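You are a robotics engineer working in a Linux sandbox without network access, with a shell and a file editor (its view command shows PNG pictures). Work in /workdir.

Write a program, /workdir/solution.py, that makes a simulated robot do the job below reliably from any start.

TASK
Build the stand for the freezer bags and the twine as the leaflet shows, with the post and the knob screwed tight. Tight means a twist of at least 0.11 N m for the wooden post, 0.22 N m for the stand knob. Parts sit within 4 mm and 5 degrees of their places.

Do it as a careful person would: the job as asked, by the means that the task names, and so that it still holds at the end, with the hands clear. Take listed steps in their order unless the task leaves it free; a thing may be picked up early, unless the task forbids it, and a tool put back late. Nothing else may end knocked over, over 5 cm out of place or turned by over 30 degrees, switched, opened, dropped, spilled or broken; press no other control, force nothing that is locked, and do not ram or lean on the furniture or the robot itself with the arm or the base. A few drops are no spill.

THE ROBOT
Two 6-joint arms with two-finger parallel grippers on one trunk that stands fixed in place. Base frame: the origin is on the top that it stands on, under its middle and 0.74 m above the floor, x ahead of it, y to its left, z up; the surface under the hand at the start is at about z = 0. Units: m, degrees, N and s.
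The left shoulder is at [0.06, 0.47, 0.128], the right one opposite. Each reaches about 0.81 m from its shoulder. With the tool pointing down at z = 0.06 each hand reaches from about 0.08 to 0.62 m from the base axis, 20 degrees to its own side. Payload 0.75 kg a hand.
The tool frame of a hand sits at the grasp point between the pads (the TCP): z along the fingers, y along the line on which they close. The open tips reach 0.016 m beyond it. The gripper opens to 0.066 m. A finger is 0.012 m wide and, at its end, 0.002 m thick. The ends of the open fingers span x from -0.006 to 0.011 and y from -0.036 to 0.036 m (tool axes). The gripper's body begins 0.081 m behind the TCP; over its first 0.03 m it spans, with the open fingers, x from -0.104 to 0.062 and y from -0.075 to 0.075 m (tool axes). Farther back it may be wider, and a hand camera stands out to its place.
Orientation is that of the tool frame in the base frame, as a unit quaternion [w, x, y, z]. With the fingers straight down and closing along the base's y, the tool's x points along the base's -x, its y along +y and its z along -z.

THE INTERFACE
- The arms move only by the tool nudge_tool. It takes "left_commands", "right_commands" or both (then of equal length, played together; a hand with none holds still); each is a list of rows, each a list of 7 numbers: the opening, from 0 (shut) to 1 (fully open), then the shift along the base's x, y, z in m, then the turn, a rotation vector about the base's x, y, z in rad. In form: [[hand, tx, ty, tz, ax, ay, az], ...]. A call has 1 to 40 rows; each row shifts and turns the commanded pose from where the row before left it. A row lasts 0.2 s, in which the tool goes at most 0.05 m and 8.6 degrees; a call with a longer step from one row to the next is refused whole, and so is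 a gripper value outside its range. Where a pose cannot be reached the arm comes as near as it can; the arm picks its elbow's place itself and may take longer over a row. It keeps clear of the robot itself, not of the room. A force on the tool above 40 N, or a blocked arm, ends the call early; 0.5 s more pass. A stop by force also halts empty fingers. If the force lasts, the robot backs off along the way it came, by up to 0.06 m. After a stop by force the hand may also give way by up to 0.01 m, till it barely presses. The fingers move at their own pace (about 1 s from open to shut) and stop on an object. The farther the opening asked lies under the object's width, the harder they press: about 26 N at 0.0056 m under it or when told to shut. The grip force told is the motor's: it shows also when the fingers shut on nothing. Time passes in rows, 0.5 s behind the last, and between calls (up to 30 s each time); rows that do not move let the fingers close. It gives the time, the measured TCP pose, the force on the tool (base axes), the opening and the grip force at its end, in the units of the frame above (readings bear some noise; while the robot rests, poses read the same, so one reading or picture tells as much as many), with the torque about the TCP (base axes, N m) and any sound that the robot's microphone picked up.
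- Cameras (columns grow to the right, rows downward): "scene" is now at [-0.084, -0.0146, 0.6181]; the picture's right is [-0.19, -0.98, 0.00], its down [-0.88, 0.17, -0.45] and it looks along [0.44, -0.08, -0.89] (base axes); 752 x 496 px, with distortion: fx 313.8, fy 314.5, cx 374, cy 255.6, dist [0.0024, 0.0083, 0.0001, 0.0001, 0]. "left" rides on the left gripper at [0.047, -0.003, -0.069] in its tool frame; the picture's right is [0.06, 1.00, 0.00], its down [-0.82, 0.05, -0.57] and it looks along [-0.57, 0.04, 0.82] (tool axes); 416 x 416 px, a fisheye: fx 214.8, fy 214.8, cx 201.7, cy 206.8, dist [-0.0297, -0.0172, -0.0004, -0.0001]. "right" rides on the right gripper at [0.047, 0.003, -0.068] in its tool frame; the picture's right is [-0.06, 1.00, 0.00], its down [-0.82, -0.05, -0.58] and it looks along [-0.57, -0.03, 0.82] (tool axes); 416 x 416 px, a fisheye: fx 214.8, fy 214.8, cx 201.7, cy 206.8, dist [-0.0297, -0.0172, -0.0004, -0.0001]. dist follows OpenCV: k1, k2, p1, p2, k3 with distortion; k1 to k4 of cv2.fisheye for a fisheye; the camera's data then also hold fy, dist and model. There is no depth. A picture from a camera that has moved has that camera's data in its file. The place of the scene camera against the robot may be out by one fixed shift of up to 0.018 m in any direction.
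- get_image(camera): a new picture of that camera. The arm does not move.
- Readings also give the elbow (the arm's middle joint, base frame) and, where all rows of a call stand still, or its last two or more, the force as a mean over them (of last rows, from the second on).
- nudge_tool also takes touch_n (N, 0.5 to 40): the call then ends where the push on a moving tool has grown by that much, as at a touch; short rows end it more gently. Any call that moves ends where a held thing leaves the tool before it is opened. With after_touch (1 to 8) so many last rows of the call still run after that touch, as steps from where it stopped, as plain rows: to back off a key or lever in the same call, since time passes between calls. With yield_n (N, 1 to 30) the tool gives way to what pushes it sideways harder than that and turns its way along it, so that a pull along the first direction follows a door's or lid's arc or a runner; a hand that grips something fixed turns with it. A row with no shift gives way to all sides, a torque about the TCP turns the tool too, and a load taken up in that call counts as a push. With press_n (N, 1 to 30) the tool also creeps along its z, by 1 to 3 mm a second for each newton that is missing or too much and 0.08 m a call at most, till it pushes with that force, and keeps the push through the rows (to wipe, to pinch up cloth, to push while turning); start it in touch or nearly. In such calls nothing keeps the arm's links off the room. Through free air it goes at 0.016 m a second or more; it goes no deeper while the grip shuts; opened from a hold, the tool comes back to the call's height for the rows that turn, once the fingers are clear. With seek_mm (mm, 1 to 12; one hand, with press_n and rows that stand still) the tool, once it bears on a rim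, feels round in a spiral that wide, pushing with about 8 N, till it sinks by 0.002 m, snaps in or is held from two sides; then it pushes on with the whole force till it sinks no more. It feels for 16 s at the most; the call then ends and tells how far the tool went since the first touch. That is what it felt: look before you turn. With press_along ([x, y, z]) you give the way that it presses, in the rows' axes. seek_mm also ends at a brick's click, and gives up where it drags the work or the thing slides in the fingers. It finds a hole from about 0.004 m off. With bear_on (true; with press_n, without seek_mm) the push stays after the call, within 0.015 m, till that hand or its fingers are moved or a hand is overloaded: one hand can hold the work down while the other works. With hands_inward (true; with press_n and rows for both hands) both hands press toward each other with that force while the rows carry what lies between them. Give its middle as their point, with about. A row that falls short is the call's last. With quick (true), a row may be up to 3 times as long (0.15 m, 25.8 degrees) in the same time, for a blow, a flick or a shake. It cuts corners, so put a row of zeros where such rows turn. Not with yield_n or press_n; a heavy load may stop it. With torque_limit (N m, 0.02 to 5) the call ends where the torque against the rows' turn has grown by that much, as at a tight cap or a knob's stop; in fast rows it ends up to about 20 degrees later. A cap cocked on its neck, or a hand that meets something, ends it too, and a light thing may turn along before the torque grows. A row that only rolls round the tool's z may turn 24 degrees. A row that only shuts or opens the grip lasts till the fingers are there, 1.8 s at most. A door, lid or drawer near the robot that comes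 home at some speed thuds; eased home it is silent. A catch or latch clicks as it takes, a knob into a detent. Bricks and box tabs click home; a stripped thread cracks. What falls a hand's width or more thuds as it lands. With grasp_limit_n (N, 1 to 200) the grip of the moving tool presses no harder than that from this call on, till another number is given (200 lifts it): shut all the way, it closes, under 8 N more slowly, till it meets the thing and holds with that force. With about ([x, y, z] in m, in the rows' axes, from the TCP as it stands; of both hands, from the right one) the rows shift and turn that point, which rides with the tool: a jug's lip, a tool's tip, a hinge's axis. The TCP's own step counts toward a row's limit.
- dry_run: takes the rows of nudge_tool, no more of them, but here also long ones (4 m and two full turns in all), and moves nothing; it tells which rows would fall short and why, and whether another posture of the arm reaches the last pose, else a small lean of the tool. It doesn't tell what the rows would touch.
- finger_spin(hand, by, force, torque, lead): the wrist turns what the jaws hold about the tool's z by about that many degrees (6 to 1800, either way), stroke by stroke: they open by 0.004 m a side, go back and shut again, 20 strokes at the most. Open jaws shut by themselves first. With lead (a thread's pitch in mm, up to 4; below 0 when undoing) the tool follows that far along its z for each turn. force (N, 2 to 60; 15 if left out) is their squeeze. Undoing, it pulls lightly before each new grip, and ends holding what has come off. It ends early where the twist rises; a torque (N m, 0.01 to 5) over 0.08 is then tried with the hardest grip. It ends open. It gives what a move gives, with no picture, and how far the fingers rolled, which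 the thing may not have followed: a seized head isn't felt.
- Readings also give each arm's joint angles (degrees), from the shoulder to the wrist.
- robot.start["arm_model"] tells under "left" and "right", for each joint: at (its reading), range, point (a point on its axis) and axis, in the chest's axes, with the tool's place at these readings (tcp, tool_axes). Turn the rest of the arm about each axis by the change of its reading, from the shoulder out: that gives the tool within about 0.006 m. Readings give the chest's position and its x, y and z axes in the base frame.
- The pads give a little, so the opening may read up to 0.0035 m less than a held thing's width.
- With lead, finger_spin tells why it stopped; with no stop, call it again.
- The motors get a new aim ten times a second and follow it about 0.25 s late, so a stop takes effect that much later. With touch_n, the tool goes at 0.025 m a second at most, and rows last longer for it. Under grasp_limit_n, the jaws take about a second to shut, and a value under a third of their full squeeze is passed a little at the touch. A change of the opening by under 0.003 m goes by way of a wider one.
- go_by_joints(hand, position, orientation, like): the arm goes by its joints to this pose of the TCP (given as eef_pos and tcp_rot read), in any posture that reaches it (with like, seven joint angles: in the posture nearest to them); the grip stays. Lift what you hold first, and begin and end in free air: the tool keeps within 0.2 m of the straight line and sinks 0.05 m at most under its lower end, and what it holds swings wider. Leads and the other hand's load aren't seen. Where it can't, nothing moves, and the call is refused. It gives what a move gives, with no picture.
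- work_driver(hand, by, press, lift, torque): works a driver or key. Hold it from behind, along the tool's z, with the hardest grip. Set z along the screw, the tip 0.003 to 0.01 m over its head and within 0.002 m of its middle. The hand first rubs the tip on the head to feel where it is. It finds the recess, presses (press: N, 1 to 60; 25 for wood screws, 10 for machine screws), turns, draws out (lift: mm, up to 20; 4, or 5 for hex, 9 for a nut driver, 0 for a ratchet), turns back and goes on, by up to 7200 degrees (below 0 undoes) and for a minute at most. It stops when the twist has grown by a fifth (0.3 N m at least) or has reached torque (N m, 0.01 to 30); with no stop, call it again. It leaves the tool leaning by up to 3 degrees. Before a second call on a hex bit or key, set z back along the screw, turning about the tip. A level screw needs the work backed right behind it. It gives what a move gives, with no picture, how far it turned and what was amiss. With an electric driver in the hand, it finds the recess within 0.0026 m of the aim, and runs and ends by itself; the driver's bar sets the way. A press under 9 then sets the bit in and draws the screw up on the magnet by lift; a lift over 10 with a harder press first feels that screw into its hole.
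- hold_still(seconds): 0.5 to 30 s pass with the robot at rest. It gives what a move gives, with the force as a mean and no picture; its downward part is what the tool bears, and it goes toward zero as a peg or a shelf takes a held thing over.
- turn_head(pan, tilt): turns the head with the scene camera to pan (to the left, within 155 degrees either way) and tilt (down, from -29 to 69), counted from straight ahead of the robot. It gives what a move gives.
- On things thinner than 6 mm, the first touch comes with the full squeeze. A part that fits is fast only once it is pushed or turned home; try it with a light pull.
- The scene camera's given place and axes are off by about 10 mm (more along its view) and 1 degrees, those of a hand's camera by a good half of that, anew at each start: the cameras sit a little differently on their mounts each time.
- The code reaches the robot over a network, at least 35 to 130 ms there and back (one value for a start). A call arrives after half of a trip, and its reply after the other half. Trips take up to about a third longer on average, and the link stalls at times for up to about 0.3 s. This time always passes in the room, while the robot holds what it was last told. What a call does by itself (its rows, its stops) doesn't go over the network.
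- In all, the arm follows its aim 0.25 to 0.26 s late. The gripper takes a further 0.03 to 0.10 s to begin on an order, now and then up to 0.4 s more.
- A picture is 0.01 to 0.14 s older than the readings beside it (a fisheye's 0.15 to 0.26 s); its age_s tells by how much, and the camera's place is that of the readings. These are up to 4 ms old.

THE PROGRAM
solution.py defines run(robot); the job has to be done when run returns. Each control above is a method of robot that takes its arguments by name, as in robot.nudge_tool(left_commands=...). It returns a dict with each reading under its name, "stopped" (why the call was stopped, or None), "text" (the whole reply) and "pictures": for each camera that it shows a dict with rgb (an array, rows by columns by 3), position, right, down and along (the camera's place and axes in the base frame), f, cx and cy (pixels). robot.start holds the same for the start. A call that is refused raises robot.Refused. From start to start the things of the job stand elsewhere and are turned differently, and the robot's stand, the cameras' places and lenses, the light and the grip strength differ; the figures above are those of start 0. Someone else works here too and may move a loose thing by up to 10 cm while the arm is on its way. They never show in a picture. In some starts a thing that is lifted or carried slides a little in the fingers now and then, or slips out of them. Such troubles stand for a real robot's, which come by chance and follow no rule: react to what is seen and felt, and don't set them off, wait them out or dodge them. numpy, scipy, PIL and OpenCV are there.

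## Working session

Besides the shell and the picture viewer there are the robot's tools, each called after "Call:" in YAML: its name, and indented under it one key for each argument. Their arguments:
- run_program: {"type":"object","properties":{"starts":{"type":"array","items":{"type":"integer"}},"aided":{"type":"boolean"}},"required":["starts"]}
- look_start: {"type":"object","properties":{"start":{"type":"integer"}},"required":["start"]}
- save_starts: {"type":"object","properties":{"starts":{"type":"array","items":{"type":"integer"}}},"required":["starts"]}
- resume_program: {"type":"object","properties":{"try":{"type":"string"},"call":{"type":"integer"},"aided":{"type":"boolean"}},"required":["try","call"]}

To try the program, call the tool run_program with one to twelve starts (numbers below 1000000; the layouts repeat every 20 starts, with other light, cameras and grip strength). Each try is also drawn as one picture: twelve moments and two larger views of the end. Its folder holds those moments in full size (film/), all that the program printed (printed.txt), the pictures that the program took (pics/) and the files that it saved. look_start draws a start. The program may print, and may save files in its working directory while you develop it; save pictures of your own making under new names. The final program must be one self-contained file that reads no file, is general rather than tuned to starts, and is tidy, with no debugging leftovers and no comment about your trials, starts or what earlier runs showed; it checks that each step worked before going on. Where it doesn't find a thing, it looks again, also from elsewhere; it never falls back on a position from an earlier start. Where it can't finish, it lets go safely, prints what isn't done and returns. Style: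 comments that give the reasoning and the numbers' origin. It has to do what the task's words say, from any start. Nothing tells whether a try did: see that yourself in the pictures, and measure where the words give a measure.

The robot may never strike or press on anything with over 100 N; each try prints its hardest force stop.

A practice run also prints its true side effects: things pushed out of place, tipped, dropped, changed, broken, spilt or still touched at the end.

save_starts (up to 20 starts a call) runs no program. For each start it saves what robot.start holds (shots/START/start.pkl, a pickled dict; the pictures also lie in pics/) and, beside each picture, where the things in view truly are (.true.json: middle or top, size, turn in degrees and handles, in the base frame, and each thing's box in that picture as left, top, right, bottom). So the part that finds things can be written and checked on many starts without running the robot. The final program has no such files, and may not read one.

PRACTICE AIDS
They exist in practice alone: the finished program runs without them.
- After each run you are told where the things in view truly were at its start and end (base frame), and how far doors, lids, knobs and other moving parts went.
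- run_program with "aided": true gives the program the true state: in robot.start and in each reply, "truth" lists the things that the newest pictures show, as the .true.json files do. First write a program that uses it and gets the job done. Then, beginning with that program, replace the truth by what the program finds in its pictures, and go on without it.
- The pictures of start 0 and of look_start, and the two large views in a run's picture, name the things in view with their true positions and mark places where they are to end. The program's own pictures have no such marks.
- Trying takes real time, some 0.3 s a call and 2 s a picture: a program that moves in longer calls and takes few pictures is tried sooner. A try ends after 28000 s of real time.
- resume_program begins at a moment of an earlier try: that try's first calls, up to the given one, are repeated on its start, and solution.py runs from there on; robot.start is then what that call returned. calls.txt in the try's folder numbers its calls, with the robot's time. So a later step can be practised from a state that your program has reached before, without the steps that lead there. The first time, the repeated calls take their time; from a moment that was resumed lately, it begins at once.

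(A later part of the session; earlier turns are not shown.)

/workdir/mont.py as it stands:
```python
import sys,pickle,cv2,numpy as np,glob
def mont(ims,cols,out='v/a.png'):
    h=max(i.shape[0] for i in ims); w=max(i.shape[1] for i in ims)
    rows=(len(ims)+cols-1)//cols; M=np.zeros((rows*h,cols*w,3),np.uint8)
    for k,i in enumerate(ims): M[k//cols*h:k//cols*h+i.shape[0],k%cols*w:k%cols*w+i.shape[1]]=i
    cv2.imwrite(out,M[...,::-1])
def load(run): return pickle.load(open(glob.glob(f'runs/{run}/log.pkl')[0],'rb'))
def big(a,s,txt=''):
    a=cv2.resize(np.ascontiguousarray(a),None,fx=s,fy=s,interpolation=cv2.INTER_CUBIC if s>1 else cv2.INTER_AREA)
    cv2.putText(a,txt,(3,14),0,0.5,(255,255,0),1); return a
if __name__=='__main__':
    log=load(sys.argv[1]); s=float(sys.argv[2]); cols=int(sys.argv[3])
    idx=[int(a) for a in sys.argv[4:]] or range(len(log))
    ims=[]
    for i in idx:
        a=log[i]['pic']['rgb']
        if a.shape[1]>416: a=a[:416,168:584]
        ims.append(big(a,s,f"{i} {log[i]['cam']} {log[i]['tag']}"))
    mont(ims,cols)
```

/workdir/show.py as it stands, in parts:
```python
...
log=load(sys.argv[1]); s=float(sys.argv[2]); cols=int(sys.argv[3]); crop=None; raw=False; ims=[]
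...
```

```bash
cd /workdir && cat dev.py lg.sh exp_drop.py; ./lg.sh 043_start94 525 660 '.' 200 | head -150
```

```text
# ======== dev hooks (print only; the program itself never uses the truth)
import sys, pickle, time, traceback
np.set_printoptions(precision=3,suppress=True,linewidth=200)
LOG=[]; TRUTH=[[]]; NC=[0]; FITS=[]
NAMES={'marble base':'marble base','post':'wooden post','bag roll':'freezer bag roll','twine spool':'twine spool','yoke':'wooden yoke','knob':'stand knob','post tray':'post tray','refill tray':'refill tray','leaflet':'bag stand leaflet','rod':'pointed rod'}
def mm(v): return '('+' '.join(f'{x:.1f}' for x in np.ravel(v)*1e3)+')'
def dg(v): return '<'+' '.join(f'{x:.1f}' for x in np.ravel(v)/DEG)+'>'
def P(*a): print(f'[{NC[0]}]',*a)
_call=Link.call
def _c(self,control,**kw):
    NC[0]+=1; r=_call(self,control,**kw)
    if r.get('truth'): TRUTH[0]=r['truth']
    if r.get('stopped'): P('  stopped:',r['stopped'][:150])
    for k in r:
        if not k.startswith(('left_','right_','chest','head p')) and k not in('t','stopped','text','truth','pictures','taken','stops so far') and not k.startswith('stopped') and 'joints allow' not in k: P('  KEY',k,':',str(r[k])[:150])
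    if control=='get_image':
        LOG.append(dict(cam=kw['camera'],tag=f'c{NC[0]}',pic=r['pictures'][kw['camera']],r={k:v for k,v in self.reading.items() if k not in('pictures','text','truth')},truth=r.get('truth'),fits=[]))
    return r
Link.call=_c
def truth(item,T):
    h=item.shape.height/2 if hasattr(item.shape,'height') else .02
    c=apply(T,Z*h); ts=sorted([t for t in TRUTH[0] if t['name']==NAMES[item.name]],key=lambda t:norm(c-t['centre']))
    return (ts[0] if ts else None),c
def terr(item,T):
    if T is None: return 'None'
    t,c=truth(item,T)
    return f"err{mm(c-t['centre'])} tilt{t['tilt']} z{t['foot_top_z'][0]}" if t else ''
def seat_err(p):
    t,_=truth(p,p.pose); b=[t for t in TRUTH[0] if t['name']=='marble base']
    if not t or not b: return ''
    d=rot(-Z*b[0]['yaw']*DEG)@(np.array(t['centre'])-b[0]['centre']); d[0]=abs(d[0])-abs(p.seat.pose[0,3]); return f'true{mm(d[:2])}'
_search=search
def search(view,shape,guess,cov,screens=(),pivot=None):
    f=_search(view,shape,guess,cov,screens,pivot); FITS.append(f)
    if LOG:
        o=placed(f.pose,shape.outline(apply(inv(f.pose),view.eye)))
        LOG[-1]['fits'].append(dict(px=view.project(o[:,0]),shape=[k for k,v in globals().items() if v is shape],guess=guess.copy(),cov=cov,pivot=pivot,view=view.pose.copy(),pose=f.pose,blind=view.blind>0,support=f.support))
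    return f
def sup(n=1): return '/'.join(f'{f.support:.2f}:{f.count:.0f}' for f in FITS[-n:])
def wrap(cls,name,after=None,before=None):
    f=getattr(cls,name)
    def g(s,*a,**k):
        b=before(s,*a,**k) if before else None
        try: r=f(s,*a,**k)
        except Trouble:
            if after and cls is Worker: P('  FAILED',name,sup(2))
            raise
        if after: after(s,r,b,*a,**k)
        return r
    setattr(cls,name,g)
wrap(Bearings,'sight',lambda s,r,b,c,v,*a,**k:P(' sight',getattr(c,'side','head'),r,sup(),'moved',mm((s.stand.foot-b)[:2]),terr(s.stand,s.stand.pose),'trim',mm(c.trim[:3,3]),dg(rotvec(c.trim[:3,:3]))),lambda s,*a,**k:s.stand.foot.copy())
wrap(Worker,'spot',lambda s,r,b,v,p,*a,**k:P(' spot',p.name,sup(),'moved',mm(apply(p.pose,Z*p.shape.height/2)-apply(b,Z*p.shape.height/2)),dg(p.pose[:2,2]),terr(p,p.pose)),lambda s,v,p,*a,**k:p.pose)
wrap(Worker,'see_load',lambda s,r,b,v:P(' load',sup(2),'w',s.arm.width,'slid',mm(gap(b,s.arm.grip,0*Z)[:3]),dg(gap(b,s.arm.grip,0*Z)[3:]),terr(s.arm.load,s.arm.tool@s.arm.grip)),lambda s,v:s.arm.grip)
TR=[]; LAGS=[]
def _nd(s,r,b,step,pivot):
    d=gap(b,s.tool,pivot); TR.append(f"{abs(step[2])*1e3:.0f}/{d[2]*np.sign(step[2]+1e-9)*1e3:.0f}/{norm(step[:2]/(.7 if step[2] else .8)-d[:2])*1e3:.1f}")
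    LAGS.append(dict(n=NC[0],side=s.side,q=s.angles,cmd=joints(s.side,s.command),step=step,did=d,F=s.link.reading[s.side+'_force'],load=s.load and s.load.name))
wrap(Arm,'creep',_nd,lambda s,*a,**k:s.tool)
def _lw(s,r,b,*a):
    if TR and (s.load or not r): P('  glide',r,' '.join(TR[-10:]),'F',s.link.reading[s.side+'_force'][2])
wrap(Arm,'glide',_lw,lambda *a,**k:TR.clear())
wrap(Worker,'see_foot',lambda s,r,b,v:P(' foot',dg(gap(b,s.arm.grip,0*Z)[3:]),terr(s.arm.load,s.arm.tool@s.arm.grip)),lambda s,v:s.arm.grip)
HELD={}
def _pl(s,r,b,rows):
    if not s.load or not TRUTH[0]: HELD.pop(s.side,None); return
    t,_=truth(s.load,s.tool@s.grip)
    if not t: return
    c=apply(inv(s.frames(s.angles)[-1]),t['centre']); o=HELD.get(s.side); HELD[s.side]=c,t['tilt']
    if o is not None and (norm(c-o[0])>.006 or abs(c-o[0])[2]>.003): P(' SLIDE',s.load.name,mm(c-o[0]),'tilt',o[1],t['tilt'],'w',s.width,'rows',len(rows))
wrap(Arm,'play',lambda s,r,b,c:_pl(s,r,b,c))
wrap(Planner,'route',lambda s,r,b,t:P('  route',s.arm.side,len(r),f'{time.process_time()-b:.1f}s',(r[-1]/DEG).round()),lambda *a:time.process_time())
wrap(Worker,'measure',lambda s,r,b,v,p:P(' inspect',p.name,r is not None and mm(r),seat_err(p)))
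wrap(Worker,'examine',lambda s,r,b,p:P(' examine',p.name,'axis',p.pose[:3,2].round(2),round(np.arccos(p.pose[2,2])/DEG),terr(p,p.pose),'was',terr(p,b)),lambda s,p:p.pose)
wrap(Job,'plan',lambda s,r,b,p,o=None:o and P(' plan',o.__name__,round(r[0],1),r[1].arm.side,'grasp',mm((inv(r[2])@r[3])[:3,3]),'lean',round(np.arctan2(-(inv(r[2])@r[3])[2,0],-(inv(r[2])@r[3])[2,2])/DEG)))
wrap(Worker,'turn',lambda s,r,b,*a:P(' turn',r,mm(s.arm.tool[:3,3]-s.world.stand.foot),'F',s.arm.link.reading[s.arm.side+'_force']))
def _roll(s,r,b,a,*x,**k):
    if abs(a-b)<20*DEG: P('  tq',round(s.twist,3),'lag',dg(joints(s.side,s.command)[5]-s.angles[5]),dg(s.angles[5]),[t['yaw'] for t in TRUTH[0] if t['name'] in('wooden post','stand knob','marble base')])
wrap(Arm,'roll_to',_roll,lambda s,*a,**k:s.angles[5])
wrap(Finder,'find',lambda s,r,b:r[0]<.6 and P('  find',s.item.name,round(r[0],2),terr(s.item,r[1]),f'{time.process_time()-b:.1f}s'),lambda s:time.process_time())
wrap(Job,'survey',lambda s,r,b,w=None:P('survey',' '.join(f"{i.name.split()[-1][:4]}:"+('None' if i.pose is None else (lambda t,c:f"{norm((c-t['centre'])[:2])*1e3:.0f}" if t else mm(c[:2]))(*truth(i,i.pose))) for i in s.world.items if i.name!='leaflet')))
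def _step(s,step,*a):
    P('==',step.__name__,*[p.name for p in a],'t',s.link.reading['t'])
wrap(Job,'attempt',None,_step)
_run=run
class Tee:
    def __init__(s,so): s.f=open('out.txt','w',buffering=1); s.so=so; s.b=''
    def write(s,t):
        s.f.write(t); s.b+=t
        if s.b.endswith('\n'):
            if not s.b.startswith('['): s.so.write(f'[{NC[0]}] '+s.b[:160].rstrip()+'\n')
            s.b=''
    def flush(s): pass
def run(robot):
    so=sys.stdout; sys.stdout=Tee(so)
    try:
        TRUTH[0]=robot.start.get('truth') or []; _run(robot)
    except Exception: traceback.print_exc(file=sys.stdout.f); print('CRASH')
    finally: pickle.dump(LOG,open('log.pkl','wb')); pickle.dump(LAGS,open('lags.pkl','wb')); sys.stdout=so
#!/bin/sh
# lg.sh RUN from to [regex] [width]
awk -v a=$2 -v b=$3 'match($0,/^\[[0-9]+\]/){n=substr($0,2,RLENGTH-2)+0} n>=a&&n<=b' runs/$1/out.txt | grep -E "${4:-.}" | grep -v -E "${6:- tq | route }" | cut -c1-${5:-150}
DROP=['post','rod','bag roll','twine spool','yoke','knob']
_ap=Worker.approach
def _drop(s):
    a=s.arm
    if a.load.name in DROP:
        DROP.remove(a.load.name); rnd=np.random.default_rng(int(a.link.reading['t']*10))
        to=unit((s.world.stand.foot-a.tool[:3,3])*FLAT)*rnd.uniform(0,.03)
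        s.travel(moved(a.tool,np.r_[to+Z*rnd.uniform(.01,.05),rnd.normal(size=3)*(.3 if a.load.name in('knob','twine spool') else .12)],a.tool[:3,3]))
        a.load=None; a.jaws(FULL_OPENING); raise Trouble('TEST drop')
    return _ap(s)
Worker.approach=_drop
[535]   glide True 3/3/0.4 3/2/1.4 3/2/0.9 4/7/0.3 7/6/0.7 10/11/0.6 9/10/0.9 F -5.0
[537]  load 0.80:54/0.93:63 w 0.0498 slid (-1.2 -0.3 -0.7) <0.1 -0.6 -0.0> err(-2.5 2.0 1.3) tilt0 z0.041
[538]   stopped: stopped in row 8 (left hand): the held thing left the tool; the commanded pose is now the measured one
Trying again, since the left arm stopped: stopped in row 8 (left hand): the held thing left the tool; the commanded pose is now the measured one
[544]  sight head True 0.97:115 moved (0.0 -0.0) err(0.0 -0.5 0.0) tilt0 z0.0 trim (-0.0 -0.0 -0.0) <0.0 0.0 -0.0>
[544]   find leaflet 0.58  2.5s
[544] survey base:0 tray:3 tray:2 spoo:2 yoke:2 knob:4
[556]  examine twine spool axis [ 0.01 -0.01 -1.  ] 179 err(-0.9 0.2 0.3) tilt0 z0.0 was err(-0.9 -1.9 0.0) tilt0 z0.0
[556]  plan seating 10.8 left grasp (0.0 0.0 82.0) lean 17
[559]  spot twine spool 0.86:72 moved (0.3 -0.8 -1.2) <-1.0 0.9> err(-0.6 -0.6 -0.9) tilt0 z0.0
[569]  spot twine spool 0.84:70 moved (-0.2 -0.1 0.5) <-1.0 0.9> err(-0.8 -0.7 -0.4) tilt0 z0.0
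[580]   glide True 3/0/2.2 3/2/1.4 3/4/0.4 3/1/0.4 4/4/0.7 6/6/0.7 9/9/0.5 12/12/0.3 F -4.6
[582]  load 0.84:58/0.83:56 w 0.0503 slid (-0.4 0.1 -1.4) <-0.2 0.8 0.1> err(-1.4 0.8 -0.0) tilt0 z0.04
[583]   stopped: stopped in row 8 (left hand): the held thing left the tool; the commanded pose is now the measured one
Trying again, since the left arm stopped: stopped in row 8 (left hand): the held thing left the tool; the commanded pose is now the measured one
[589]  sight head True 0.97:114 moved (0.0 0.0) err(0.0 -0.5 0.0) tilt0 z0.0 trim (-0.0 -0.0 -0.1) <0.0 0.0 -0.0>
[589]   find leaflet 0.58  2.6s
[589]   find twine spool 0.51 err(14.3 -147.8 4.0) tilt0 z0.0 3.1s
[592] survey base:0 tray:3 tray:2 spoo:23 yoke:2 knob:4
[604]   FAILED examine 0.26:22/0.22:18
Trying again, since the twine spool is not where it was
[609]  sight head True 0.96:114 moved (0.1 -0.0) err(0.1 -0.5 0.0) tilt0 z0.0 trim (-0.0 -0.0 -0.1) <0.0 0.0 -0.0>
[609]   find leaflet 0.55  2.0s
[609]   find twine spool 0.49 err(-395.1 -610.8 0.0) tilt0 z0.0 3.1s
[612] survey base:1 tray:4 tray:2 spoo:721 yoke:2 knob:3
[624]   FAILED examine 0.45:38/0.36:33
Trying again, since the twine spool is not where it was
[629]  sight head True 0.99:117 moved (0.0 -0.1) err(0.1 -0.5 0.0) tilt0 z0.0 trim (-0.1 -0.0 -0.1) <0.0 0.0 -0.1>
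[629]   find leaflet 0.56  2.6s
[629]   find twine spool 0.46 err(37.3 7.7 0.0) tilt0 z0.0 4.0s
[632] survey base:1 tray:4 tray:2 spoo:23 yoke:2 knob:4
[643]   FAILED examine 0.25:18/0.28:19
Trying again, since the twine spool is not where it was
[648]  sight head True 0.96:113 moved (-0.0 0.0) err(0.1 -0.5 0.0) tilt0 z0.0 trim (0.1 -0.1 -0.1) <0.0 0.0 -0.0>
[648]   find leaflet 0.56  2.3s
[648]   find twine spool 0.45 err(-415.0 -615.3 0.0) tilt0 z0.0 4.4s
[651]   find twine spool 0.55 err(-409.6 -611.7 0.0) tilt0 z0.0 4.0s
[654]   find twine spool 0.46 err(41.8 -13.1 -14.7) tilt0 z0.0 3.0s
[657]   find twine spool 0.51 err(-410.4 -615.1 0.0) tilt0 z0.0 2.9s
[660]   find twine spool 0.22 err(-195.0 41.5 1.3) tilt0 z0.0 0.4s
```

```bash
cd /workdir && ./lg.sh 043_start94 660 760 '.' 170 | head -70; cat src/40_find.py; cat show.py
```

```text
[660]   find twine spool 0.22 err(-195.0 41.5 1.3) tilt0 z0.0 0.4s
[665] survey base:1 tray:4 tray:2 spoo:5 yoke:2 knob:4
[676]  examine twine spool axis [ 0.02 -0.02 -1.  ] 178 err(-2.2 1.3 0.4) tilt0 z0.0 was err(-3.8 3.8 0.0) tilt0 z0.0
[676]  plan seating 11.3 left grasp (-0.0 -0.0 82.0) lean 17
[679]  spot twine spool 0.88:74 moved (1.0 -1.0 -1.3) <-1.2 0.7> err(-1.2 0.3 -0.9) tilt0 z0.0
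[689]  spot twine spool 0.84:71 moved (-0.5 -0.2 0.3) <-1.0 0.8> err(-1.7 0.1 -0.6) tilt0 z0.0
[701]   glide True 3/2/1.5 3/2/1.7 3/4/0.7 4/5/0.4 6/5/0.7 8/8/0.7 12/12/1.0 3/3/0.7 F -4.3
[703]  load 0.88:61/0.88:60 w 0.051 slid (0.1 0.0 -0.5) <-0.0 0.2 0.0> err(-1.3 0.1 -0.6) tilt0 z0.042
[708]  load 0.89:60/0.86:59 w 0.051 slid (-0.1 -0.1 -0.6) <-0.2 0.4 0.1> err(0.2 2.1 0.5) tilt1 z0.197
[708]  sight left True 0.90:146 moved (-0.1 0.7) err(0.0 0.2 0.0) tilt0 z0.0 trim (-0.5 -0.1 0.2) <0.2 0.2 0.0>
[712]  load 0.92:62/0.95:64 w 0.051 slid (-0.1 -0.1 0.1) <-0.3 0.0 0.1> err(-0.2 1.8 0.1) tilt1 z0.198
[712]  sight left True 0.95:100 moved (-0.2 0.1) err(-0.2 0.3 0.0) tilt0 z0.0 trim (0.1 0.1 0.2) <0.1 -0.1 -0.0>
[716]   glide True 3/4/0.2 4/4/0.5 3/2/0.5 3/4/0.7 F 1.8
[733]   glide True 12/13/0.4 12/13/0.2 12/13/1.2 12/12/0.5 12/13/0.8 12/12/1.0 12/12/0.6 6/7/0.7 3/3/1.0 2/3/0.7 F 1.3
[737]  load 0.79:54/0.77:53 w 0.051 slid (-0.1 0.3 0.4) <0.6 -0.2 -0.2> err(-0.8 1.5 -0.5) tilt1 z0.035
[737]  sight left True 0.99:71 moved (0.1 -0.5) err(-0.1 -0.2 0.0) tilt0 z0.0 trim (0.1 0.2 -0.4) <-0.1 -0.0 -0.0>
[739]   glide True 3/2/0.5 3/3/0.3 F 1.6
[749]  sight left True 0.87:87 moved (0.0 -0.1) err(-0.1 -0.3 0.0) tilt0 z0.0 trim (-0.1 -0.0 -0.4) <-0.0 0.1 0.0>
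[749]  spot twine spool 0.91:69 moved (0.4 0.9 0.6) <0.2 0.0> err(-0.4 1.1 0.6) tilt0 z0.026
[749]  inspect twine spool (0.1 -1.0 0.6) true(-0.9 0.4)
[749] == add yoke t 903.7
[755]  sight head True 1.00:102 moved (-0.0 -0.0) err(-0.1 -0.3 0.0) tilt0 z0.0 trim (-0.0 -0.0 0.0) <-0.0 -0.0 0.0>
[755]   find leaflet 0.54  2.3s
[755] survey base:0 tray:4 tray:2 yoke:2 knob:4
[755]  plan seating 13.5 right grasp (-6.5 0.0 11.3) lean -46
[758]  spot yoke 0.96:109 moved (-3.4 0.2 -2.9) <0.1 0.2> err(-5.5 1.0 -2.9) tilt0 z0.016
# ---------------------------------------------------------------- what is on the table

# Where things are looked for: as far as either arm reaches.
TABLE = np.array([[-0.2, -0.6], [0.62, 0.6]])
# The robot's own fixtures: the camera's pole, which leans back, and the arms' pedestals.
TRUNK = Balls([[0, 0, 0, 0.055]] + [[-z / 3, 0, z, 0.028] for z in np.arange(0.04, 0.45, 0.03)]
              + [[x, y, z, radius] for y in (-0.47, 0.47)
                 for x, z, radius in ((0.06, -0.01, 0.115), (0.06, 0.12, 0.07), (-0.09, 0, 0.08))])
# Scores of Finder: things in plain view get 0.6 and more, chance likenesses up to about 0.5.
SURE, POSSIBLE = 0.6, 0.3


class Trouble(Exception):
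    """A step did not work out."""


class Item(Thing):
    """A named thing on the table; its pose is None while that isn't known.

    marks are pairs of a colour and points in its frame that show that colour from any side.
    headings (degrees) say how it may be turned."""

    def __init__(self, name, shape, marks, headings=(0, 360)):
        super().__init__(shape, None)
        self.name, self.marks, self.headings = name, marks, headings
        self.rests = [pose()]  # the ways in which it can rest on the table
        self.on_stand = False
        self.misses = []  # places that it has left, or at which a close look did not find it

    def forget(self):
        self.misses.append(self.foot)
        self.pose, self.on_stand = None, False

    def lost(self):
        """Forgets where it was, and gives the trouble to raise."""
        self.forget()
        return Trouble(f"the {self.name} is not where it was")

    def credit(self, T):
        """A factor that counts against a place for each miss there."""
        return 0.75 ** sum(norm(place - T[:3, 3]) < 0.015 for place in self.misses)

    def upright(self, T):
        """Whether it is a round thing on end, whose heading can't be seen and doesn't matter."""
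        return isinstance(self.shape, Round) and abs(T[2, 2]) > 0.9


class Seat:
    """Where a part belongs, in the base's frame.

    mouth is the height at which its foot meets the stud, socket or rod, and play about how far
    it may end off that one's middle. A threaded part at first stands higher by thread, and is
    tight at the torque."""

    def __init__(self, x, z, mouth, play=0.0007, thread=0.0, torque=None):
        self.pose, self.mouth, self.play, self.thread, self.torque = pose([x, 0, z]), mouth, play, thread, torque

    @property
    def entry(self):
        """How far the part goes down from the mouth without being turned."""
        return self.mouth - self.pose[2, 3] - self.thread


class Part(Item):
    """An item that goes onto the stand. holds are the heights over its foot at which to grip it."""

    def __init__(self, name, shape, marks, seat, holds):
        super().__init__(name, shape, marks)
        self.seat, self.holds, self.middle = seat, holds, Z * shape.height / 2
        self.tall = shape.height > shape.width
        # The turns that leave it looking the same.
        self.twins = spin(Z, np.arange(0, 360, 15 if isinstance(shape, Round) else 180) * DEG)
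        if isinstance(shape, Round):
            self.rests.append(pose(Z * shape.radius, rot(Y * 90 * DEG)) @ pose(-self.middle))
        self.fallen = False
        self.left_pointing = 0 * Z  # the direction of its axis when the fingers last let go of it
        # 7 mm on either side is twice what the hand strays on its way down.
        self.opening = min(shape.width + 0.014, FULL_OPENING)

    def either_end(self, T):
        """A pose and, for a round part, the same end for end."""
        flipped = T @ pose(2 * self.middle, rot(Y * np.pi))
        return [T, flipped] if isinstance(self.shape, Round) else [T]


def along_axis(*heights):
    return np.outer(heights, Z)


class World:
    """What is known of the things on the table."""

    def __init__(self):
        marble, stud = Thing(MARBLE, pose(Z * (BASE_TOP - MARBLE.height))), Thing(STUD, pose())
        self.stand = Item("marble base", Group([marble], [stud]), [
            (WHITE, grid([-0.03, 0.03, -0.09, 0.09], [0, -0.035, 0.035], [BASE_TOP]))], headings=(0, 180))
        leaflet = Item("leaflet", LEAFLET, [
            (PAPER, apply(BOARD, grid([0, -0.1, 0.1, -0.18, 0.18], [-0.135, -0.01], [Tray.FLOOR]))),
            (BLACK, apply(BOARD, PRINTED_KNOBS))], headings=(-126, -50))
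        self.post_tray = Item("post tray", POST_TRAY, [
            (GREEN, grid([0, -0.07, 0.07], [-0.03, -0.07], [Tray.FLOOR])),
            (GREY, grid([-0.078, -0.03, 0.025, 0.078], [0.035], [0.025]))])
        self.refill_tray = Item("refill tray", REFILL_TRAY, [
            (BEIGE, grid([0, -0.08, 0.08], [0.01, 0.07], [Tray.FLOOR])),
            (WOOD, grid([-0.04, 0.04], [-0.05], [BAR_TOP + YOKE.height]))])
        self.trays = [self.post_tray, self.refill_tray]

        shoulder, tip = BASE_TOP + POST.body, SOCKET_FLOOR + ROD.height
        self.post = Part("post", POST, [(WOOD, along_axis(0.08, 0.05, 0.065, 0.095, 0.11, 0.125))],
                         Seat(0, BASE_TOP, STUD.height, thread=0.005, torque=0.11), [0.122, 0.1])
        self.rods = [Part("rod", ROD, [(STEEL, along_axis(0.09, 0.01, 0.03, 0.06, 0.12, 0.14, 0.16))],
                          Seat(x, SOCKET_FLOOR, BASE_TOP), [0.125, 0.145]) for x in (-SOCKET_X, SOCKET_X)]
        self.roll = Part("bag roll", ROLL, [(BLUE, along_axis(0.09, 0.085, 0.095, 0.1, 0.006))],
                         Seat(SOCKET_X, BASE_TOP, tip, play=0.002), [0.1, 0.08])
        self.spool = Part("twine spool", SPOOL, [(TWINE, along_axis(0.06, 0.01, 0.025, 0.04, 0.075))],
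                          Seat(-SOCKET_X, BASE_TOP, tip, play=0.002), [0.082, 0.06])
        self.yoke = Part("yoke", YOKE, [(WOOD, grid([0.02, -0.02, 0.045, -0.045], [-0.008, 0.008], [YOKE.height]))],
                         Seat(0, shoulder, BASE_TOP + POST.height), [0.005])
        self.knob = Part("knob", KNOB, [(BLACK, grid([0, -0.008, 0.008], [0, -0.008, 0.008], [KNOB.height / 2]))],
                         Seat(0, shoulder + YOKE.height, BASE_TOP + POST.height, thread=0.0077, torque=0.22), [0.012])
        # In the leaflet's order.
        self.parts = [self.post, *self.rods, self.roll, self.spool, self.yoke, self.knob]
        # In the order in which they are looked for: tall things first, since they hide others.
        self.items = [self.stand, self.roll, *self.trays, leaflet, self.post, *self.rods,
                      self.spool, self.yoke, self.knob]

    def things(self, *without):
        return [item for item in self.items if item.pose is not None and item not in without]

    def crowding(self, points, *without):
        """From points to the nearest thing or the robot's trunk."""
        return np.min([thing.distance(points) for thing in [TRUNK, *self.things(*without)]], 0)

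    def distance(self, points, *without):
        """The same, or to the table if that is nearer."""
        return np.minimum(self.crowding(points, *without), points[..., 2])

    def has_room(self, part, T):
        """Whether a part could be there with no more than a corner inside another thing."""
        return np.mean(self.distance(apply(T, part.shape.balls()[:, :3]), part) < 0) < 0.2

    def racked(self, part):
        """The pose that the post or a rod has in the rack; None for the other things."""
        users = [self.post, *self.rods]
        if part in users and self.post_tray.pose is not None:
            return pose(apply(self.post_tray.pose, RACK_PLACES[users.index(part)]))
        return None

    def in_rack(self, part):
        place = self.racked(part)
        return place is not None and norm(part.foot - place[:3, 3]) < 0.02 and part.upright(part.pose)

    def unjamming(self, part):
        """If a part stands jammed between a peg and the tray's rim: the two ways out, the shorter first."""
        tray = self.refill_tray.pose
        if tray is None or part.shape.width < PEG_GAP or not part.upright(part.pose):
            return []
        place = apply(inv(tray), part.foot) * FLAT
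        off_peg = min(place - PEG_PLACES, key=norm)
        along, across = np.argsort(np.abs(off_peg[:2]))
        jammed = 0.015 < off_peg[across] * np.sign(place[across]) < PEG_GAP and abs(off_peg[along]) < 0.025
        return [tray[:3, along] * np.copysign(1, off_peg[along]) * sign for sign in (1, -1) if jammed]

    def ground(self, places, item):
        """The height of what the item would rest on at these places."""
        heights = np.zeros(np.shape(places)[:-1])
        levels = [(self.refill_tray, Tray.FLOOR, BAR_TOP if item is self.yoke else Tray.FLOOR),
                  (self.post_tray, Tray.FLOOR, Tray.FLOOR), (self.post_tray, RACK.height, Tray.FLOOR + RACK.height),
                  (self.stand, BASE_TOP, BASE_TOP)]
        for thing, probe, height in levels if isinstance(item, Part) else ():
            if thing.pose is not None:
                heights[thing.distance(places * FLAT + Z * (probe - 0.002)) < 0] = height
        return heights

    def surfaced(self, part, T, eye):
        """A part's pose, brought nearer to the eye that saw it till it isn't sunk in the table or a tray."""
        balls, nearer = part.shape.balls(), eye - apply(T, part.middle)
        centres = apply(T, balls[:, :3])
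        sunk = np.minimum(self.ground(centres, part), Tray.FLOOR) + balls[:, 3] - centres[:, 2]
        return shifted(T, nearer / nearer[2] * sunk.max(initial=0))

    def goal(self, part):
        """The pose in which a part is let go of on the stand."""
        return shifted(self.stand.pose @ part.seat.pose, Z * part.seat.thread)

    def over_seat(self, item):
        """Whether a part is on its stud, socket or rod, however well and whichever end up."""
        return isinstance(item, Part) and norm(apply(item.pose - self.goal(item), item.middle) * [1, 1, 0.2]) < 0.01

    def attach(self, part):
        """From now on the part belongs to the stand. Those without play also show where that is."""
        self.items.remove(part)
        group = self.stand.shape
        (group.outlined if part is self.post else group.others).append(Thing(part.shape, part.seat.pose))


class Finder:
    """Looks for one item in one view."""

    def __init__(self, view, item, world):
        self.view, self.item, self.world = view, item, world
        self.maps = [view.likeness(colour) if colour else view.streaks() for colour, _ in item.marks]

    def tint(self, poses, screens=()):
        """How well the colours suit each pose. The first mark must; the others only add to it."""
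        result = 1
        for index, (likeness, (_, points)) in enumerate(zip(self.maps, self.item.marks)):
            points = apply(poses, points)
            pixels = self.view.project(points)
            seen = self.view.shows(pixels)
            if screens:
                seen &= in_sight(self.view.eye, points, screens)
            share = np.sum(sample(likeness, pixels) * seen, -1) / np.maximum(seen.sum(-1), 0.3 * seen.shape[-1])
            result = result * (0.6 + 0.4 * share if index else share)
        return result

    def check(self, guess):
        """Fits the outline from a guess a few pixels off. Gives a score (0 to 1) and the pose."""
        anchor, screens = apply(guess, self.item.marks[0][1].mean(0)), self.world.things(self.item)
        covariance = doubt([0.006, 0.006, 0.0002], 0.5 * DEG if self.item.upright(guess) else [DEG, DEG, 5 * DEG])
        fit = Fit(self.view, self.item.shape, guess, covariance, anchor, screens)
        # The tilt only makes up for the camera's error; the thing itself rests as it did.
        T = moved(guess, fit.step * [1, 1, 0, 0, 0, 1], anchor)
        return fit.support * self.tint(fit.pose, screens) * self.item.credit(T), T

    def candidates(self, rest):
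        """Poses on a grid over the table at which the colours are about right, and how well they suit."""
        view, item, anchor = self.view, self.item, apply(rest, self.item.marks[0][1][0])
        # Three pixels apart; the large things, whose marks are wide, get by with five.
        pitch = (3 if isinstance(item, Part) else 5) * norm(view.eye - np.r_[TABLE.mean(0), anchor[2]]) / view.focal[0]
        places = grid(*[np.arange(*span, pitch) for span in TABLE.T], [anchor[2]])
        # What lies on its side may well lie across a tray's rim.
        places[:, 2] += np.maximum(self.world.ground(places, item), Tray.RIM * (rest[2, 2] < 0.5))
        pixels = view.project(places)
        near = sample(cv2.dilate(self.maps[0], np.ones((7, 7))), pixels) * view.shows(pixels) > 0.5
        turns = spin(Z, np.arange(*item.headings, 360 if item.upright(rest) else 6) * DEG) @ shifted(rest, -anchor)
        poses = shifted(turns, places[near, None]).reshape(-1, 4, 4)
        tints = self.tint(poses)
        good = tints > 0.45 * tints.max(initial=0.1)
        return poses[good], tints[good]

    def edginess(self, poses, count):
        """The edge_merit of each pose, from so many samples. Poses seen from the same side share one outline."""
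        eyes, merit = np.einsum("ni,nij->nj", self.view.eye - poses[:, :3, 3], poses[:, :3, :3]), np.zeros(len(poses))
        sides = np.round(unit(eyes) * 5) @ [1, 16, 256]
        for side in np.unique(sides):
            outline = self.item.shape.outline(eyes[sides == side].mean(0))
            outline = outline[np.linspace(0, len(outline) - 1, count).astype(int)]
            merit[sides == side] = edge_merit(self.view, placed(poses[sides == side], outline), 3)
        return merit

    def sweep(self, rest):
        """The best score and pose on the table, for one of the ways in which the item can rest."""
        poses, tints = self.candidates(rest)
        for count in (14, 60):
            merit = np.sqrt(tints) * self.edginess(poses, count)
            kept = np.argsort(-merit)[:6000]
            poses, tints, merit = poses[kept], tints[kept], merit[kept]
        best, ends = (0, None), apply(poses, np.vstack([0 * X, X, Z]) * 0.05)
        for count in range(20):
            if merit.max(initial=0) <= 0 or (count > 3 and best[0] > 0.75):
                break
            k = merit.argmax()
            score, T = self.check(poses[k])
            if score > best[0] and (not isinstance(self.item, Part) or self.world.has_room(self.item, T)):
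                best = score, T
            merit[norm(ends - ends[k]).max(1) < 0.015] = 0
        return best

    def find(self):
        """The score and the pose: where the item was or belongs, or else anywhere on the table."""
        item, world = self.item, self.world
        found = [(0, None)] if item.pose is None else [self.check(item.pose)]
        if (racked := world.racked(item)) is not None:
            # From afar an upright rod hardly shows, so the rack is trusted till the hand has looked.
            found.append((SURE * item.credit(racked), racked))
        if item.misses:
            found.append(self.check(world.goal(item)))
        for rest in item.rests:
            best = max(found, key=first)[0]
            if best < SURE + 0.15 * bool(item.misses) and (other := self.sweep(rest))[0] > best + 0.1:
                found.append(other)
        return max(found, key=first)

# show.py RUN scale cols [crop=x0,y0,x1,y1] [raw] tag...   (tag = call number; draws logged fits)
from mont import *
log=load(sys.argv[1]); s=float(sys.argv[2]); cols=int(sys.argv[3]); crop=None; raw=False; ims=[]
for a in sys.argv[4:]:
    if a.startswith('crop='): crop=[int(x) for x in a[5:].split(',')] if a[5:] else None; continue
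    if a=='raw': raw=not raw; continue
    if '_' in a: log=load(a); continue
    l=min(log,key=lambda l:abs(int(l['tag'][1:])-int(a))); a=l['tag'][1:]; im=big(l['pic']['rgb'],s)
    for k,f in enumerate([] if raw else l['fits']):
        for u in f['px']: cv2.circle(im,tuple((((u+.5)*s-.5)*16).astype(int).tolist()),14,[(255,0,0),(0,255,0),(255,0,255),(0,255,255),(255,255,0)][k%5],-1,cv2.LINE_AA,4)
    if crop: c=[int(x*s) for x in crop]; im=im[c[1]:c[3],c[0]:c[2]].copy()
    cv2.putText(im,a,(3,14),0,0.5,(255,255,0),1); ims.append(im)
mont(ims,cols)
```

```bash
cd /workdir && python3 show.py 043_start94 0.8 2 raw 544 589 600 604
```

```text
(no output)
```

View /workdir/v/a.png

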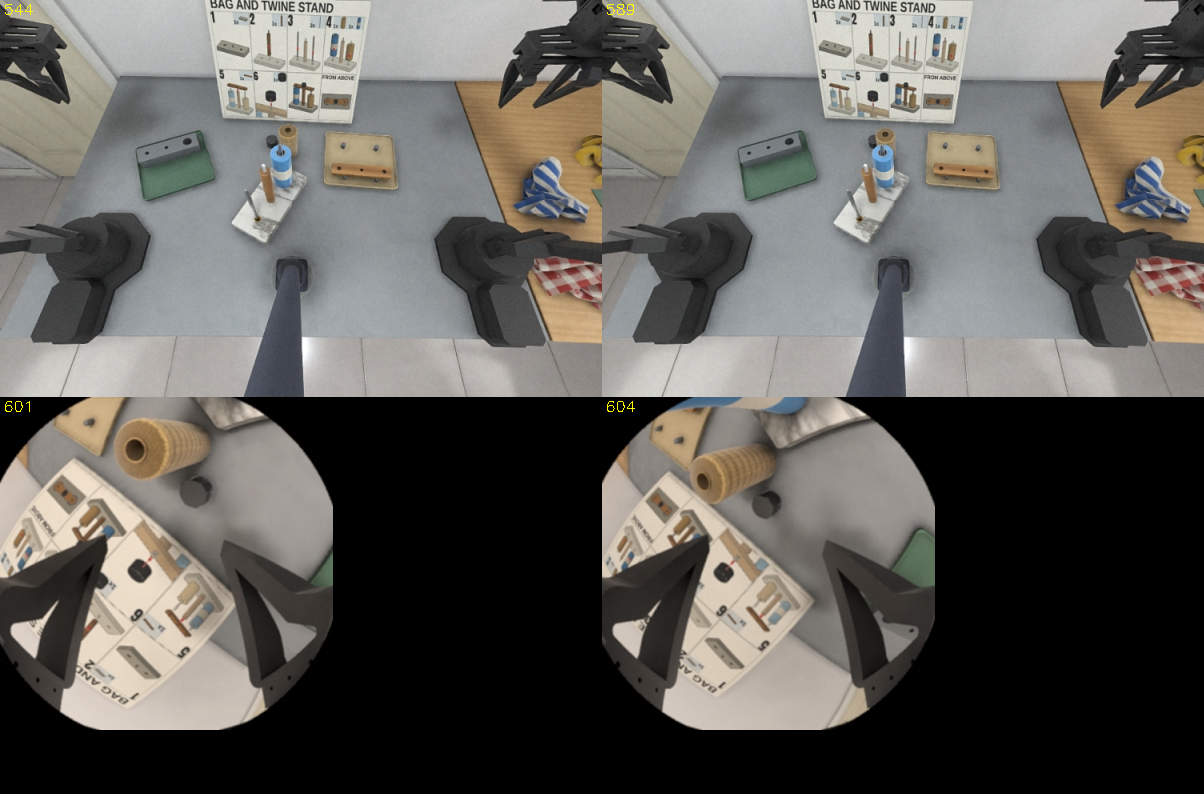

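```bash
cd /workdir && ./lg.sh 043_start94 470 545 '.' 170 'tq '; grep -nE '^ *(53[6-9]|540|58[1-5]|70[3-7])\b' runs/043_start94/calls.txt | cut -c1-330; ./lg.sh 043_start94 578 710 'route|SLIDE' 170 'tq '
```

```text
[473]   glide True 3/2/0.5 3/4/2.1 4/4/1.5 3/4/2.3 F 2.9
[489]   glide True 12/12/0.5 12/12/0.6 12/13/0.3 12/13/0.7 12/12/0.9 12/12/0.8 12/15/1.2 11/12/0.6 5/6/0.3 3/4/0.3 F 0.9
[491]  load 0.77:67/0.74:63 w 0.0465 slid (-0.0 0.1 0.3) <0.2 0.3 -0.1> err(-3.5 0.1 -2.2) tilt1 z0.038
[491]  sight right True 1.00:78 moved (0.0 0.5) err(-0.1 -0.5 0.0) tilt0 z0.0 trim (-0.1 -0.8 -0.5) <0.2 -0.0 0.1>
[493]   glide True 3/3/1.2 2/3/0.1 F 0.9
[505]  sight right True 1.00:91 moved (0.1 -0.0) err(-0.0 -0.5 0.0) tilt0 z0.0 trim (-0.1 -0.1 -0.1) <0.1 -0.1 0.0>
[505]  spot bag roll 0.86:86 moved (-0.1 -1.2 -0.2) <0.1 0.1> err(-0.3 -1.1 -0.2) tilt0 z0.026
[505]  inspect bag roll (-0.5 1.1 -0.2) true(0.5 -0.8)
[505] == add twine spool t 564.2
[505]   route right 2 0.2s [ 11. -24. 103.   3. 100.  13.]
[510]  sight head True 0.98:116 moved (0.0 0.0) err(0.0 -0.5 0.0) tilt0 z0.0 trim (0.0 -0.0 -0.0) <0.0 0.0 -0.0>
[510]   find leaflet 0.57  2.1s
[510] survey base:0 tray:3 tray:2 spoo:1 yoke:2 knob:4
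[510]  plan seating 10.9 left grasp (0.0 0.0 82.0) lean 17
[511]   route left 1 0.0s [-57.  35.  57.   1.  71. -11.]
[514]  spot twine spool 0.86:72 moved (-2.3 1.8 2.6) <0.6 -0.5> err(-3.2 1.3 2.6) tilt0 z0.0
[524]  spot twine spool 0.84:71 moved (-0.1 -0.5 -1.5) <0.4 -0.2> err(-3.3 0.8 1.2) tilt0 z0.0
[535]   glide True 3/3/0.4 3/2/1.4 3/2/0.9 4/7/0.3 7/6/0.7 10/11/0.6 9/10/0.9 F -5.0
[537]  load 0.80:54/0.93:63 w 0.0498 slid (-1.2 -0.3 -0.7) <0.1 -0.6 -0.0> err(-2.5 2.0 1.3) tilt0 z0.041
[537]   route left 3 2.0s [-78.   3.  77.  -2.  83.  -2.]
[538]   stopped: stopped in row 8 (left hand): the held thing left the tool; the commanded pose is now the measured one
Trying again, since the left arm stopped: stopped in row 8 (left hand): the held thing left the tool; the commanded pose is now the measured one
[540]   route left 1 0.0s [-11. -24. 103.  -3. 101.  -9.]
[544]  sight head True 0.97:115 moved (0.0 -0.0) err(0.0 -0.5 0.0) tilt0 z0.0 trim (-0.0 -0.0 -0.0) <0.0 0.0 -0.0>
[544]   find leaflet 0.58  2.5s
[544] survey base:0 tray:3 tray:2 spoo:2 yoke:2 knob:4
536:536 605.2 s hold_still
537:537 605.2 s get_image
538:538 610.4 s nudge_tool
539:539 611.1 s go_by_joints
540:540 612.5 s nudge_tool
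581:581 661.1 s hold_still
582:582 661.2 s get_image
583:583 665.0 s nudge_tool
584:584 665.7 s go_by_joints
585:585 667.1 s nudge_tool
703:703 858.3 s get_image
704:704 862.5 s nudge_tool
705:705 864.4 s nudge_tool
706:706 865.8 s nudge_tool
707:707 866.8 s hold_still
[582]   route left 3 0.7s [-78.   2.  79.  -2.  81.  -2.]
[585]   route left 1 0.0s [-11. -24. 103.  -3. 101.  -9.]
[595]   route left 1 0.0s [-58.   6. 105.  10.  37. -91.]
[598]   route left 1 0.0s [-50.   7. 104.   2.  36. -78.]
[601]   route left 1 0.0s [-53.  -2. 115.   6.  34. -84.]
[604]   route left 1 0.0s [-11. -24. 103.  -3. 101.  -9.]
[615]   route right 1 0.0s [-132.  -41.  133.    4.   80.   18.]
[618]   route right 1 0.0s [-122.  -52.  138.    3.   86.   27.]
[621]   route right 1 0.0s [-149.  -48.  137.    6.   84.    1.]
[624]   route right 1 0.0s [ 11. -24. 103.   3. 100.  13.]
[634]   route left 1 0.0s [-53.  26.  73.  -8.  67. -10.]
[637]   route left 1 0.0s [-47.  27.  70.  -9.  69.  -4.]
[640]   route left 1 0.0s [-49.  17.  85.  -9.  63.  -6.]
[643]   route left 1 0.0s [-11. -24. 103.  -3. 101.  -9.]
[660]   route left 1 0.0s [-54.   4.  77.  -3. 111.   3.]
[663]   route left 1 0.0s [-11. -24. 103.  -3. 101.  -9.]
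[667]   route left 1 0.0s [-55.  23.  72.  -7.  71. -28.]
[670]   route left 1 0.0s [-49.  24.  70.  -9.  72. -21.]
[673]   route left 1 0.0s [-51.  14.  85.  -9.  67. -23.]
[676]   route left 1 0.0s [-58.  24.  77.   7.  63. -30.]
[703]   route left 3 0.9s [-78.   3.  78.  -2.  82.  -2.]
```

```bash
cd /workdir && python3 show.py 043_start94 1 3 raw 524 537 569 582 689 703; python3 - <<'E'
import pickle
L=pickle.load(open('/workdir/runs/043_start94/log.pkl','rb'))
for l in L:
    n=int(l['tag'][1:])
    if 490<n<712 and l['truth']:
        print(n,l['cam'],[(t['centre'],t['tilt']) for t in l['truth'] if t['name']=='twine spool'], l['r']['left_eef_pos'], l['r']['left_grip_width'], l['r']['left_gripper_force'])
E
```

```text
491 right [([0.377, -0.017, 0.05], 0)] [0.2802, 0.4166, 0.2876] 0.024 0.0
505 right [([0.377, -0.017, 0.05], 0)] [0.2803, 0.4166, 0.2876] 0.024 0.0
510 scene [([0.377, -0.017, 0.05], 0)] [0.2803, 0.4166, 0.2876] 0.024 0.1
514 left [([0.377, -0.017, 0.05], 0)] [0.3764, -0.0145, 0.1326] 0.066 0.0
524 left [([0.377, -0.017, 0.05], 0)] [0.375, -0.0125, 0.0944] 0.066 0.0
537 left [([0.376, -0.018, 0.091], 0)] [0.3747, -0.0119, 0.1249] 0.0498 32.8
544 scene [([0.37, 0.018, 0.05], 0)] [0.2781, 0.4176, 0.2869] 0.014 0.1
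547 left [([0.37, 0.018, 0.05], 0)] [0.278, 0.417, 0.2874] 0.0658 0.2
550 left [([0.37, 0.018, 0.05], 0)] [0.3385, 0.0024, 0.157] 0.0658 0.0
553 left [([0.37, 0.018, 0.05], 0)] [0.3857, 0.0293, 0.1567] 0.0658 0.1
556 left [([0.37, 0.018, 0.05], 0)] [0.3399, 0.0544, 0.1574] 0.0658 0.2
559 left [([0.37, 0.018, 0.05], 0)] [0.3702, 0.0223, 0.1331] 0.0658 0.1
569 left [([0.37, 0.018, 0.05], 0)] [0.3702, 0.0219, 0.0918] 0.0658 0.1
582 left [([0.37, 0.017, 0.09], 0)] [0.37, 0.0212, 0.1238] 0.0503 32.7
589 scene [([0.356, 0.029, 0.05], 0)] [0.279, 0.4167, 0.2866] 0.014 0.0
592 scene [([0.356, 0.029, 0.05], 0)] [0.2794, 0.4167, 0.2875] 0.014 0.1
595 left [([0.356, 0.029, 0.05], 0)] [0.2797, 0.4167, 0.2879] 0.0658 0.0
598 left [([0.356, 0.029, 0.05], 0)] [0.3276, 0.076, 0.1464] 0.0658 0.0
601 left [([0.356, 0.029, 0.05], 0)] [0.3739, 0.1028, 0.1475] 0.0658 0.0
604 left [([0.356, 0.029, 0.05], 0)] [0.3277, 0.1281, 0.1478] 0.0658 0.0
609 scene [([0.356, 0.029, 0.05], 0)] [0.2785, 0.4163, 0.286] 0.0658 0.0
612 scene [([0.356, 0.029, 0.05], 0)] [0.279, 0.416, 0.2867] 0.0658 0.0
615 right [([0.356, 0.029, 0.05], 0)] [0.2792, 0.4159, 0.287] 0.0658 0.0
618 right [([0.356, 0.029, 0.05], 0)] [0.2793, 0.4159, 0.2871] 0.0658 0.1
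621 right [([0.356, 0.029, 0.05], 0)] [0.2794, 0.4159, 0.2871] 0.0658 0.0
624 right [([0.356, 0.029, 0.05], 0)] [0.2794, 0.4159, 0.2871] 0.0658 0.0
629 scene [([0.356, 0.029, 0.05], 0)] [0.2795, 0.4159, 0.2871] 0.0658 0.1
632 scene [([0.356, 0.029, 0.05], 0)] [0.2795, 0.4159, 0.2871] 0.0658 0.1
634 left [([0.356, 0.029, 0.05], 0)] [0.2796, 0.4162, 0.287] 0.0658 0.1
637 left [([0.356, 0.029, 0.05], 0)] [0.361, 0.0318, 0.1389] 0.0658 0.0
640 left [([0.356, 0.029, 0.05], 0)] [0.4075, 0.06, 0.1378] 0.0658 0.0
643 left [([0.356, 0.029, 0.05], 0)] [0.3625, 0.0847, 0.1373] 0.0658 0.2
648 scene [([0.356, 0.029, 0.05], 0)] [0.2803, 0.4161, 0.287] 0.0658 0.0
651 scene [([0.356, 0.029, 0.05], 0)] [0.2808, 0.4163, 0.2877] 0.0658 0.0
654 scene [([0.356, 0.029, 0.05], 0)] [0.2809, 0.4163, 0.2879] 0.0658 0.0
657 scene [([0.356, 0.029, 0.05], 0)] [0.281, 0.4163, 0.288] 0.0658 0.0
660 scene [([0.356, 0.029, 0.05], 0)] [0.2811, 0.4163, 0.2881] 0.0658 0.0
663 left [([0.356, 0.029, 0.05], 0)] [0.2523, 0.1927, 0.2742] 0.0658 0.0
667 left [([0.356, 0.029, 0.05], 0)] [0.2785, 0.4176, 0.2873] 0.0658 0.0
670 left [([0.356, 0.029, 0.05], 0)] [0.3372, 0.0315, 0.1626] 0.0658 0.0
673 left [([0.356, 0.029, 0.05], 0)] [0.3839, 0.0591, 0.1628] 0.0658 0.0
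676 left [([0.356, 0.029, 0.05], 0)] [0.3382, 0.0834, 0.1621] 0.0658 0.0
679 left [([0.356, 0.029, 0.05], 0)] [0.3538, 0.0336, 0.1323] 0.0658 0.0
689 left [([0.356, 0.029, 0.05], 0)] [0.3554, 0.034, 0.0912] 0.0658 0.0
703 left [([0.355, 0.029, 0.092], 0)] [0.3547, 0.0329, 0.1242] 0.051 32.5
708 left [([0.142, 0.045, 0.248], 1)] [0.1409, 0.0491, 0.2822] 0.051 32.8
```

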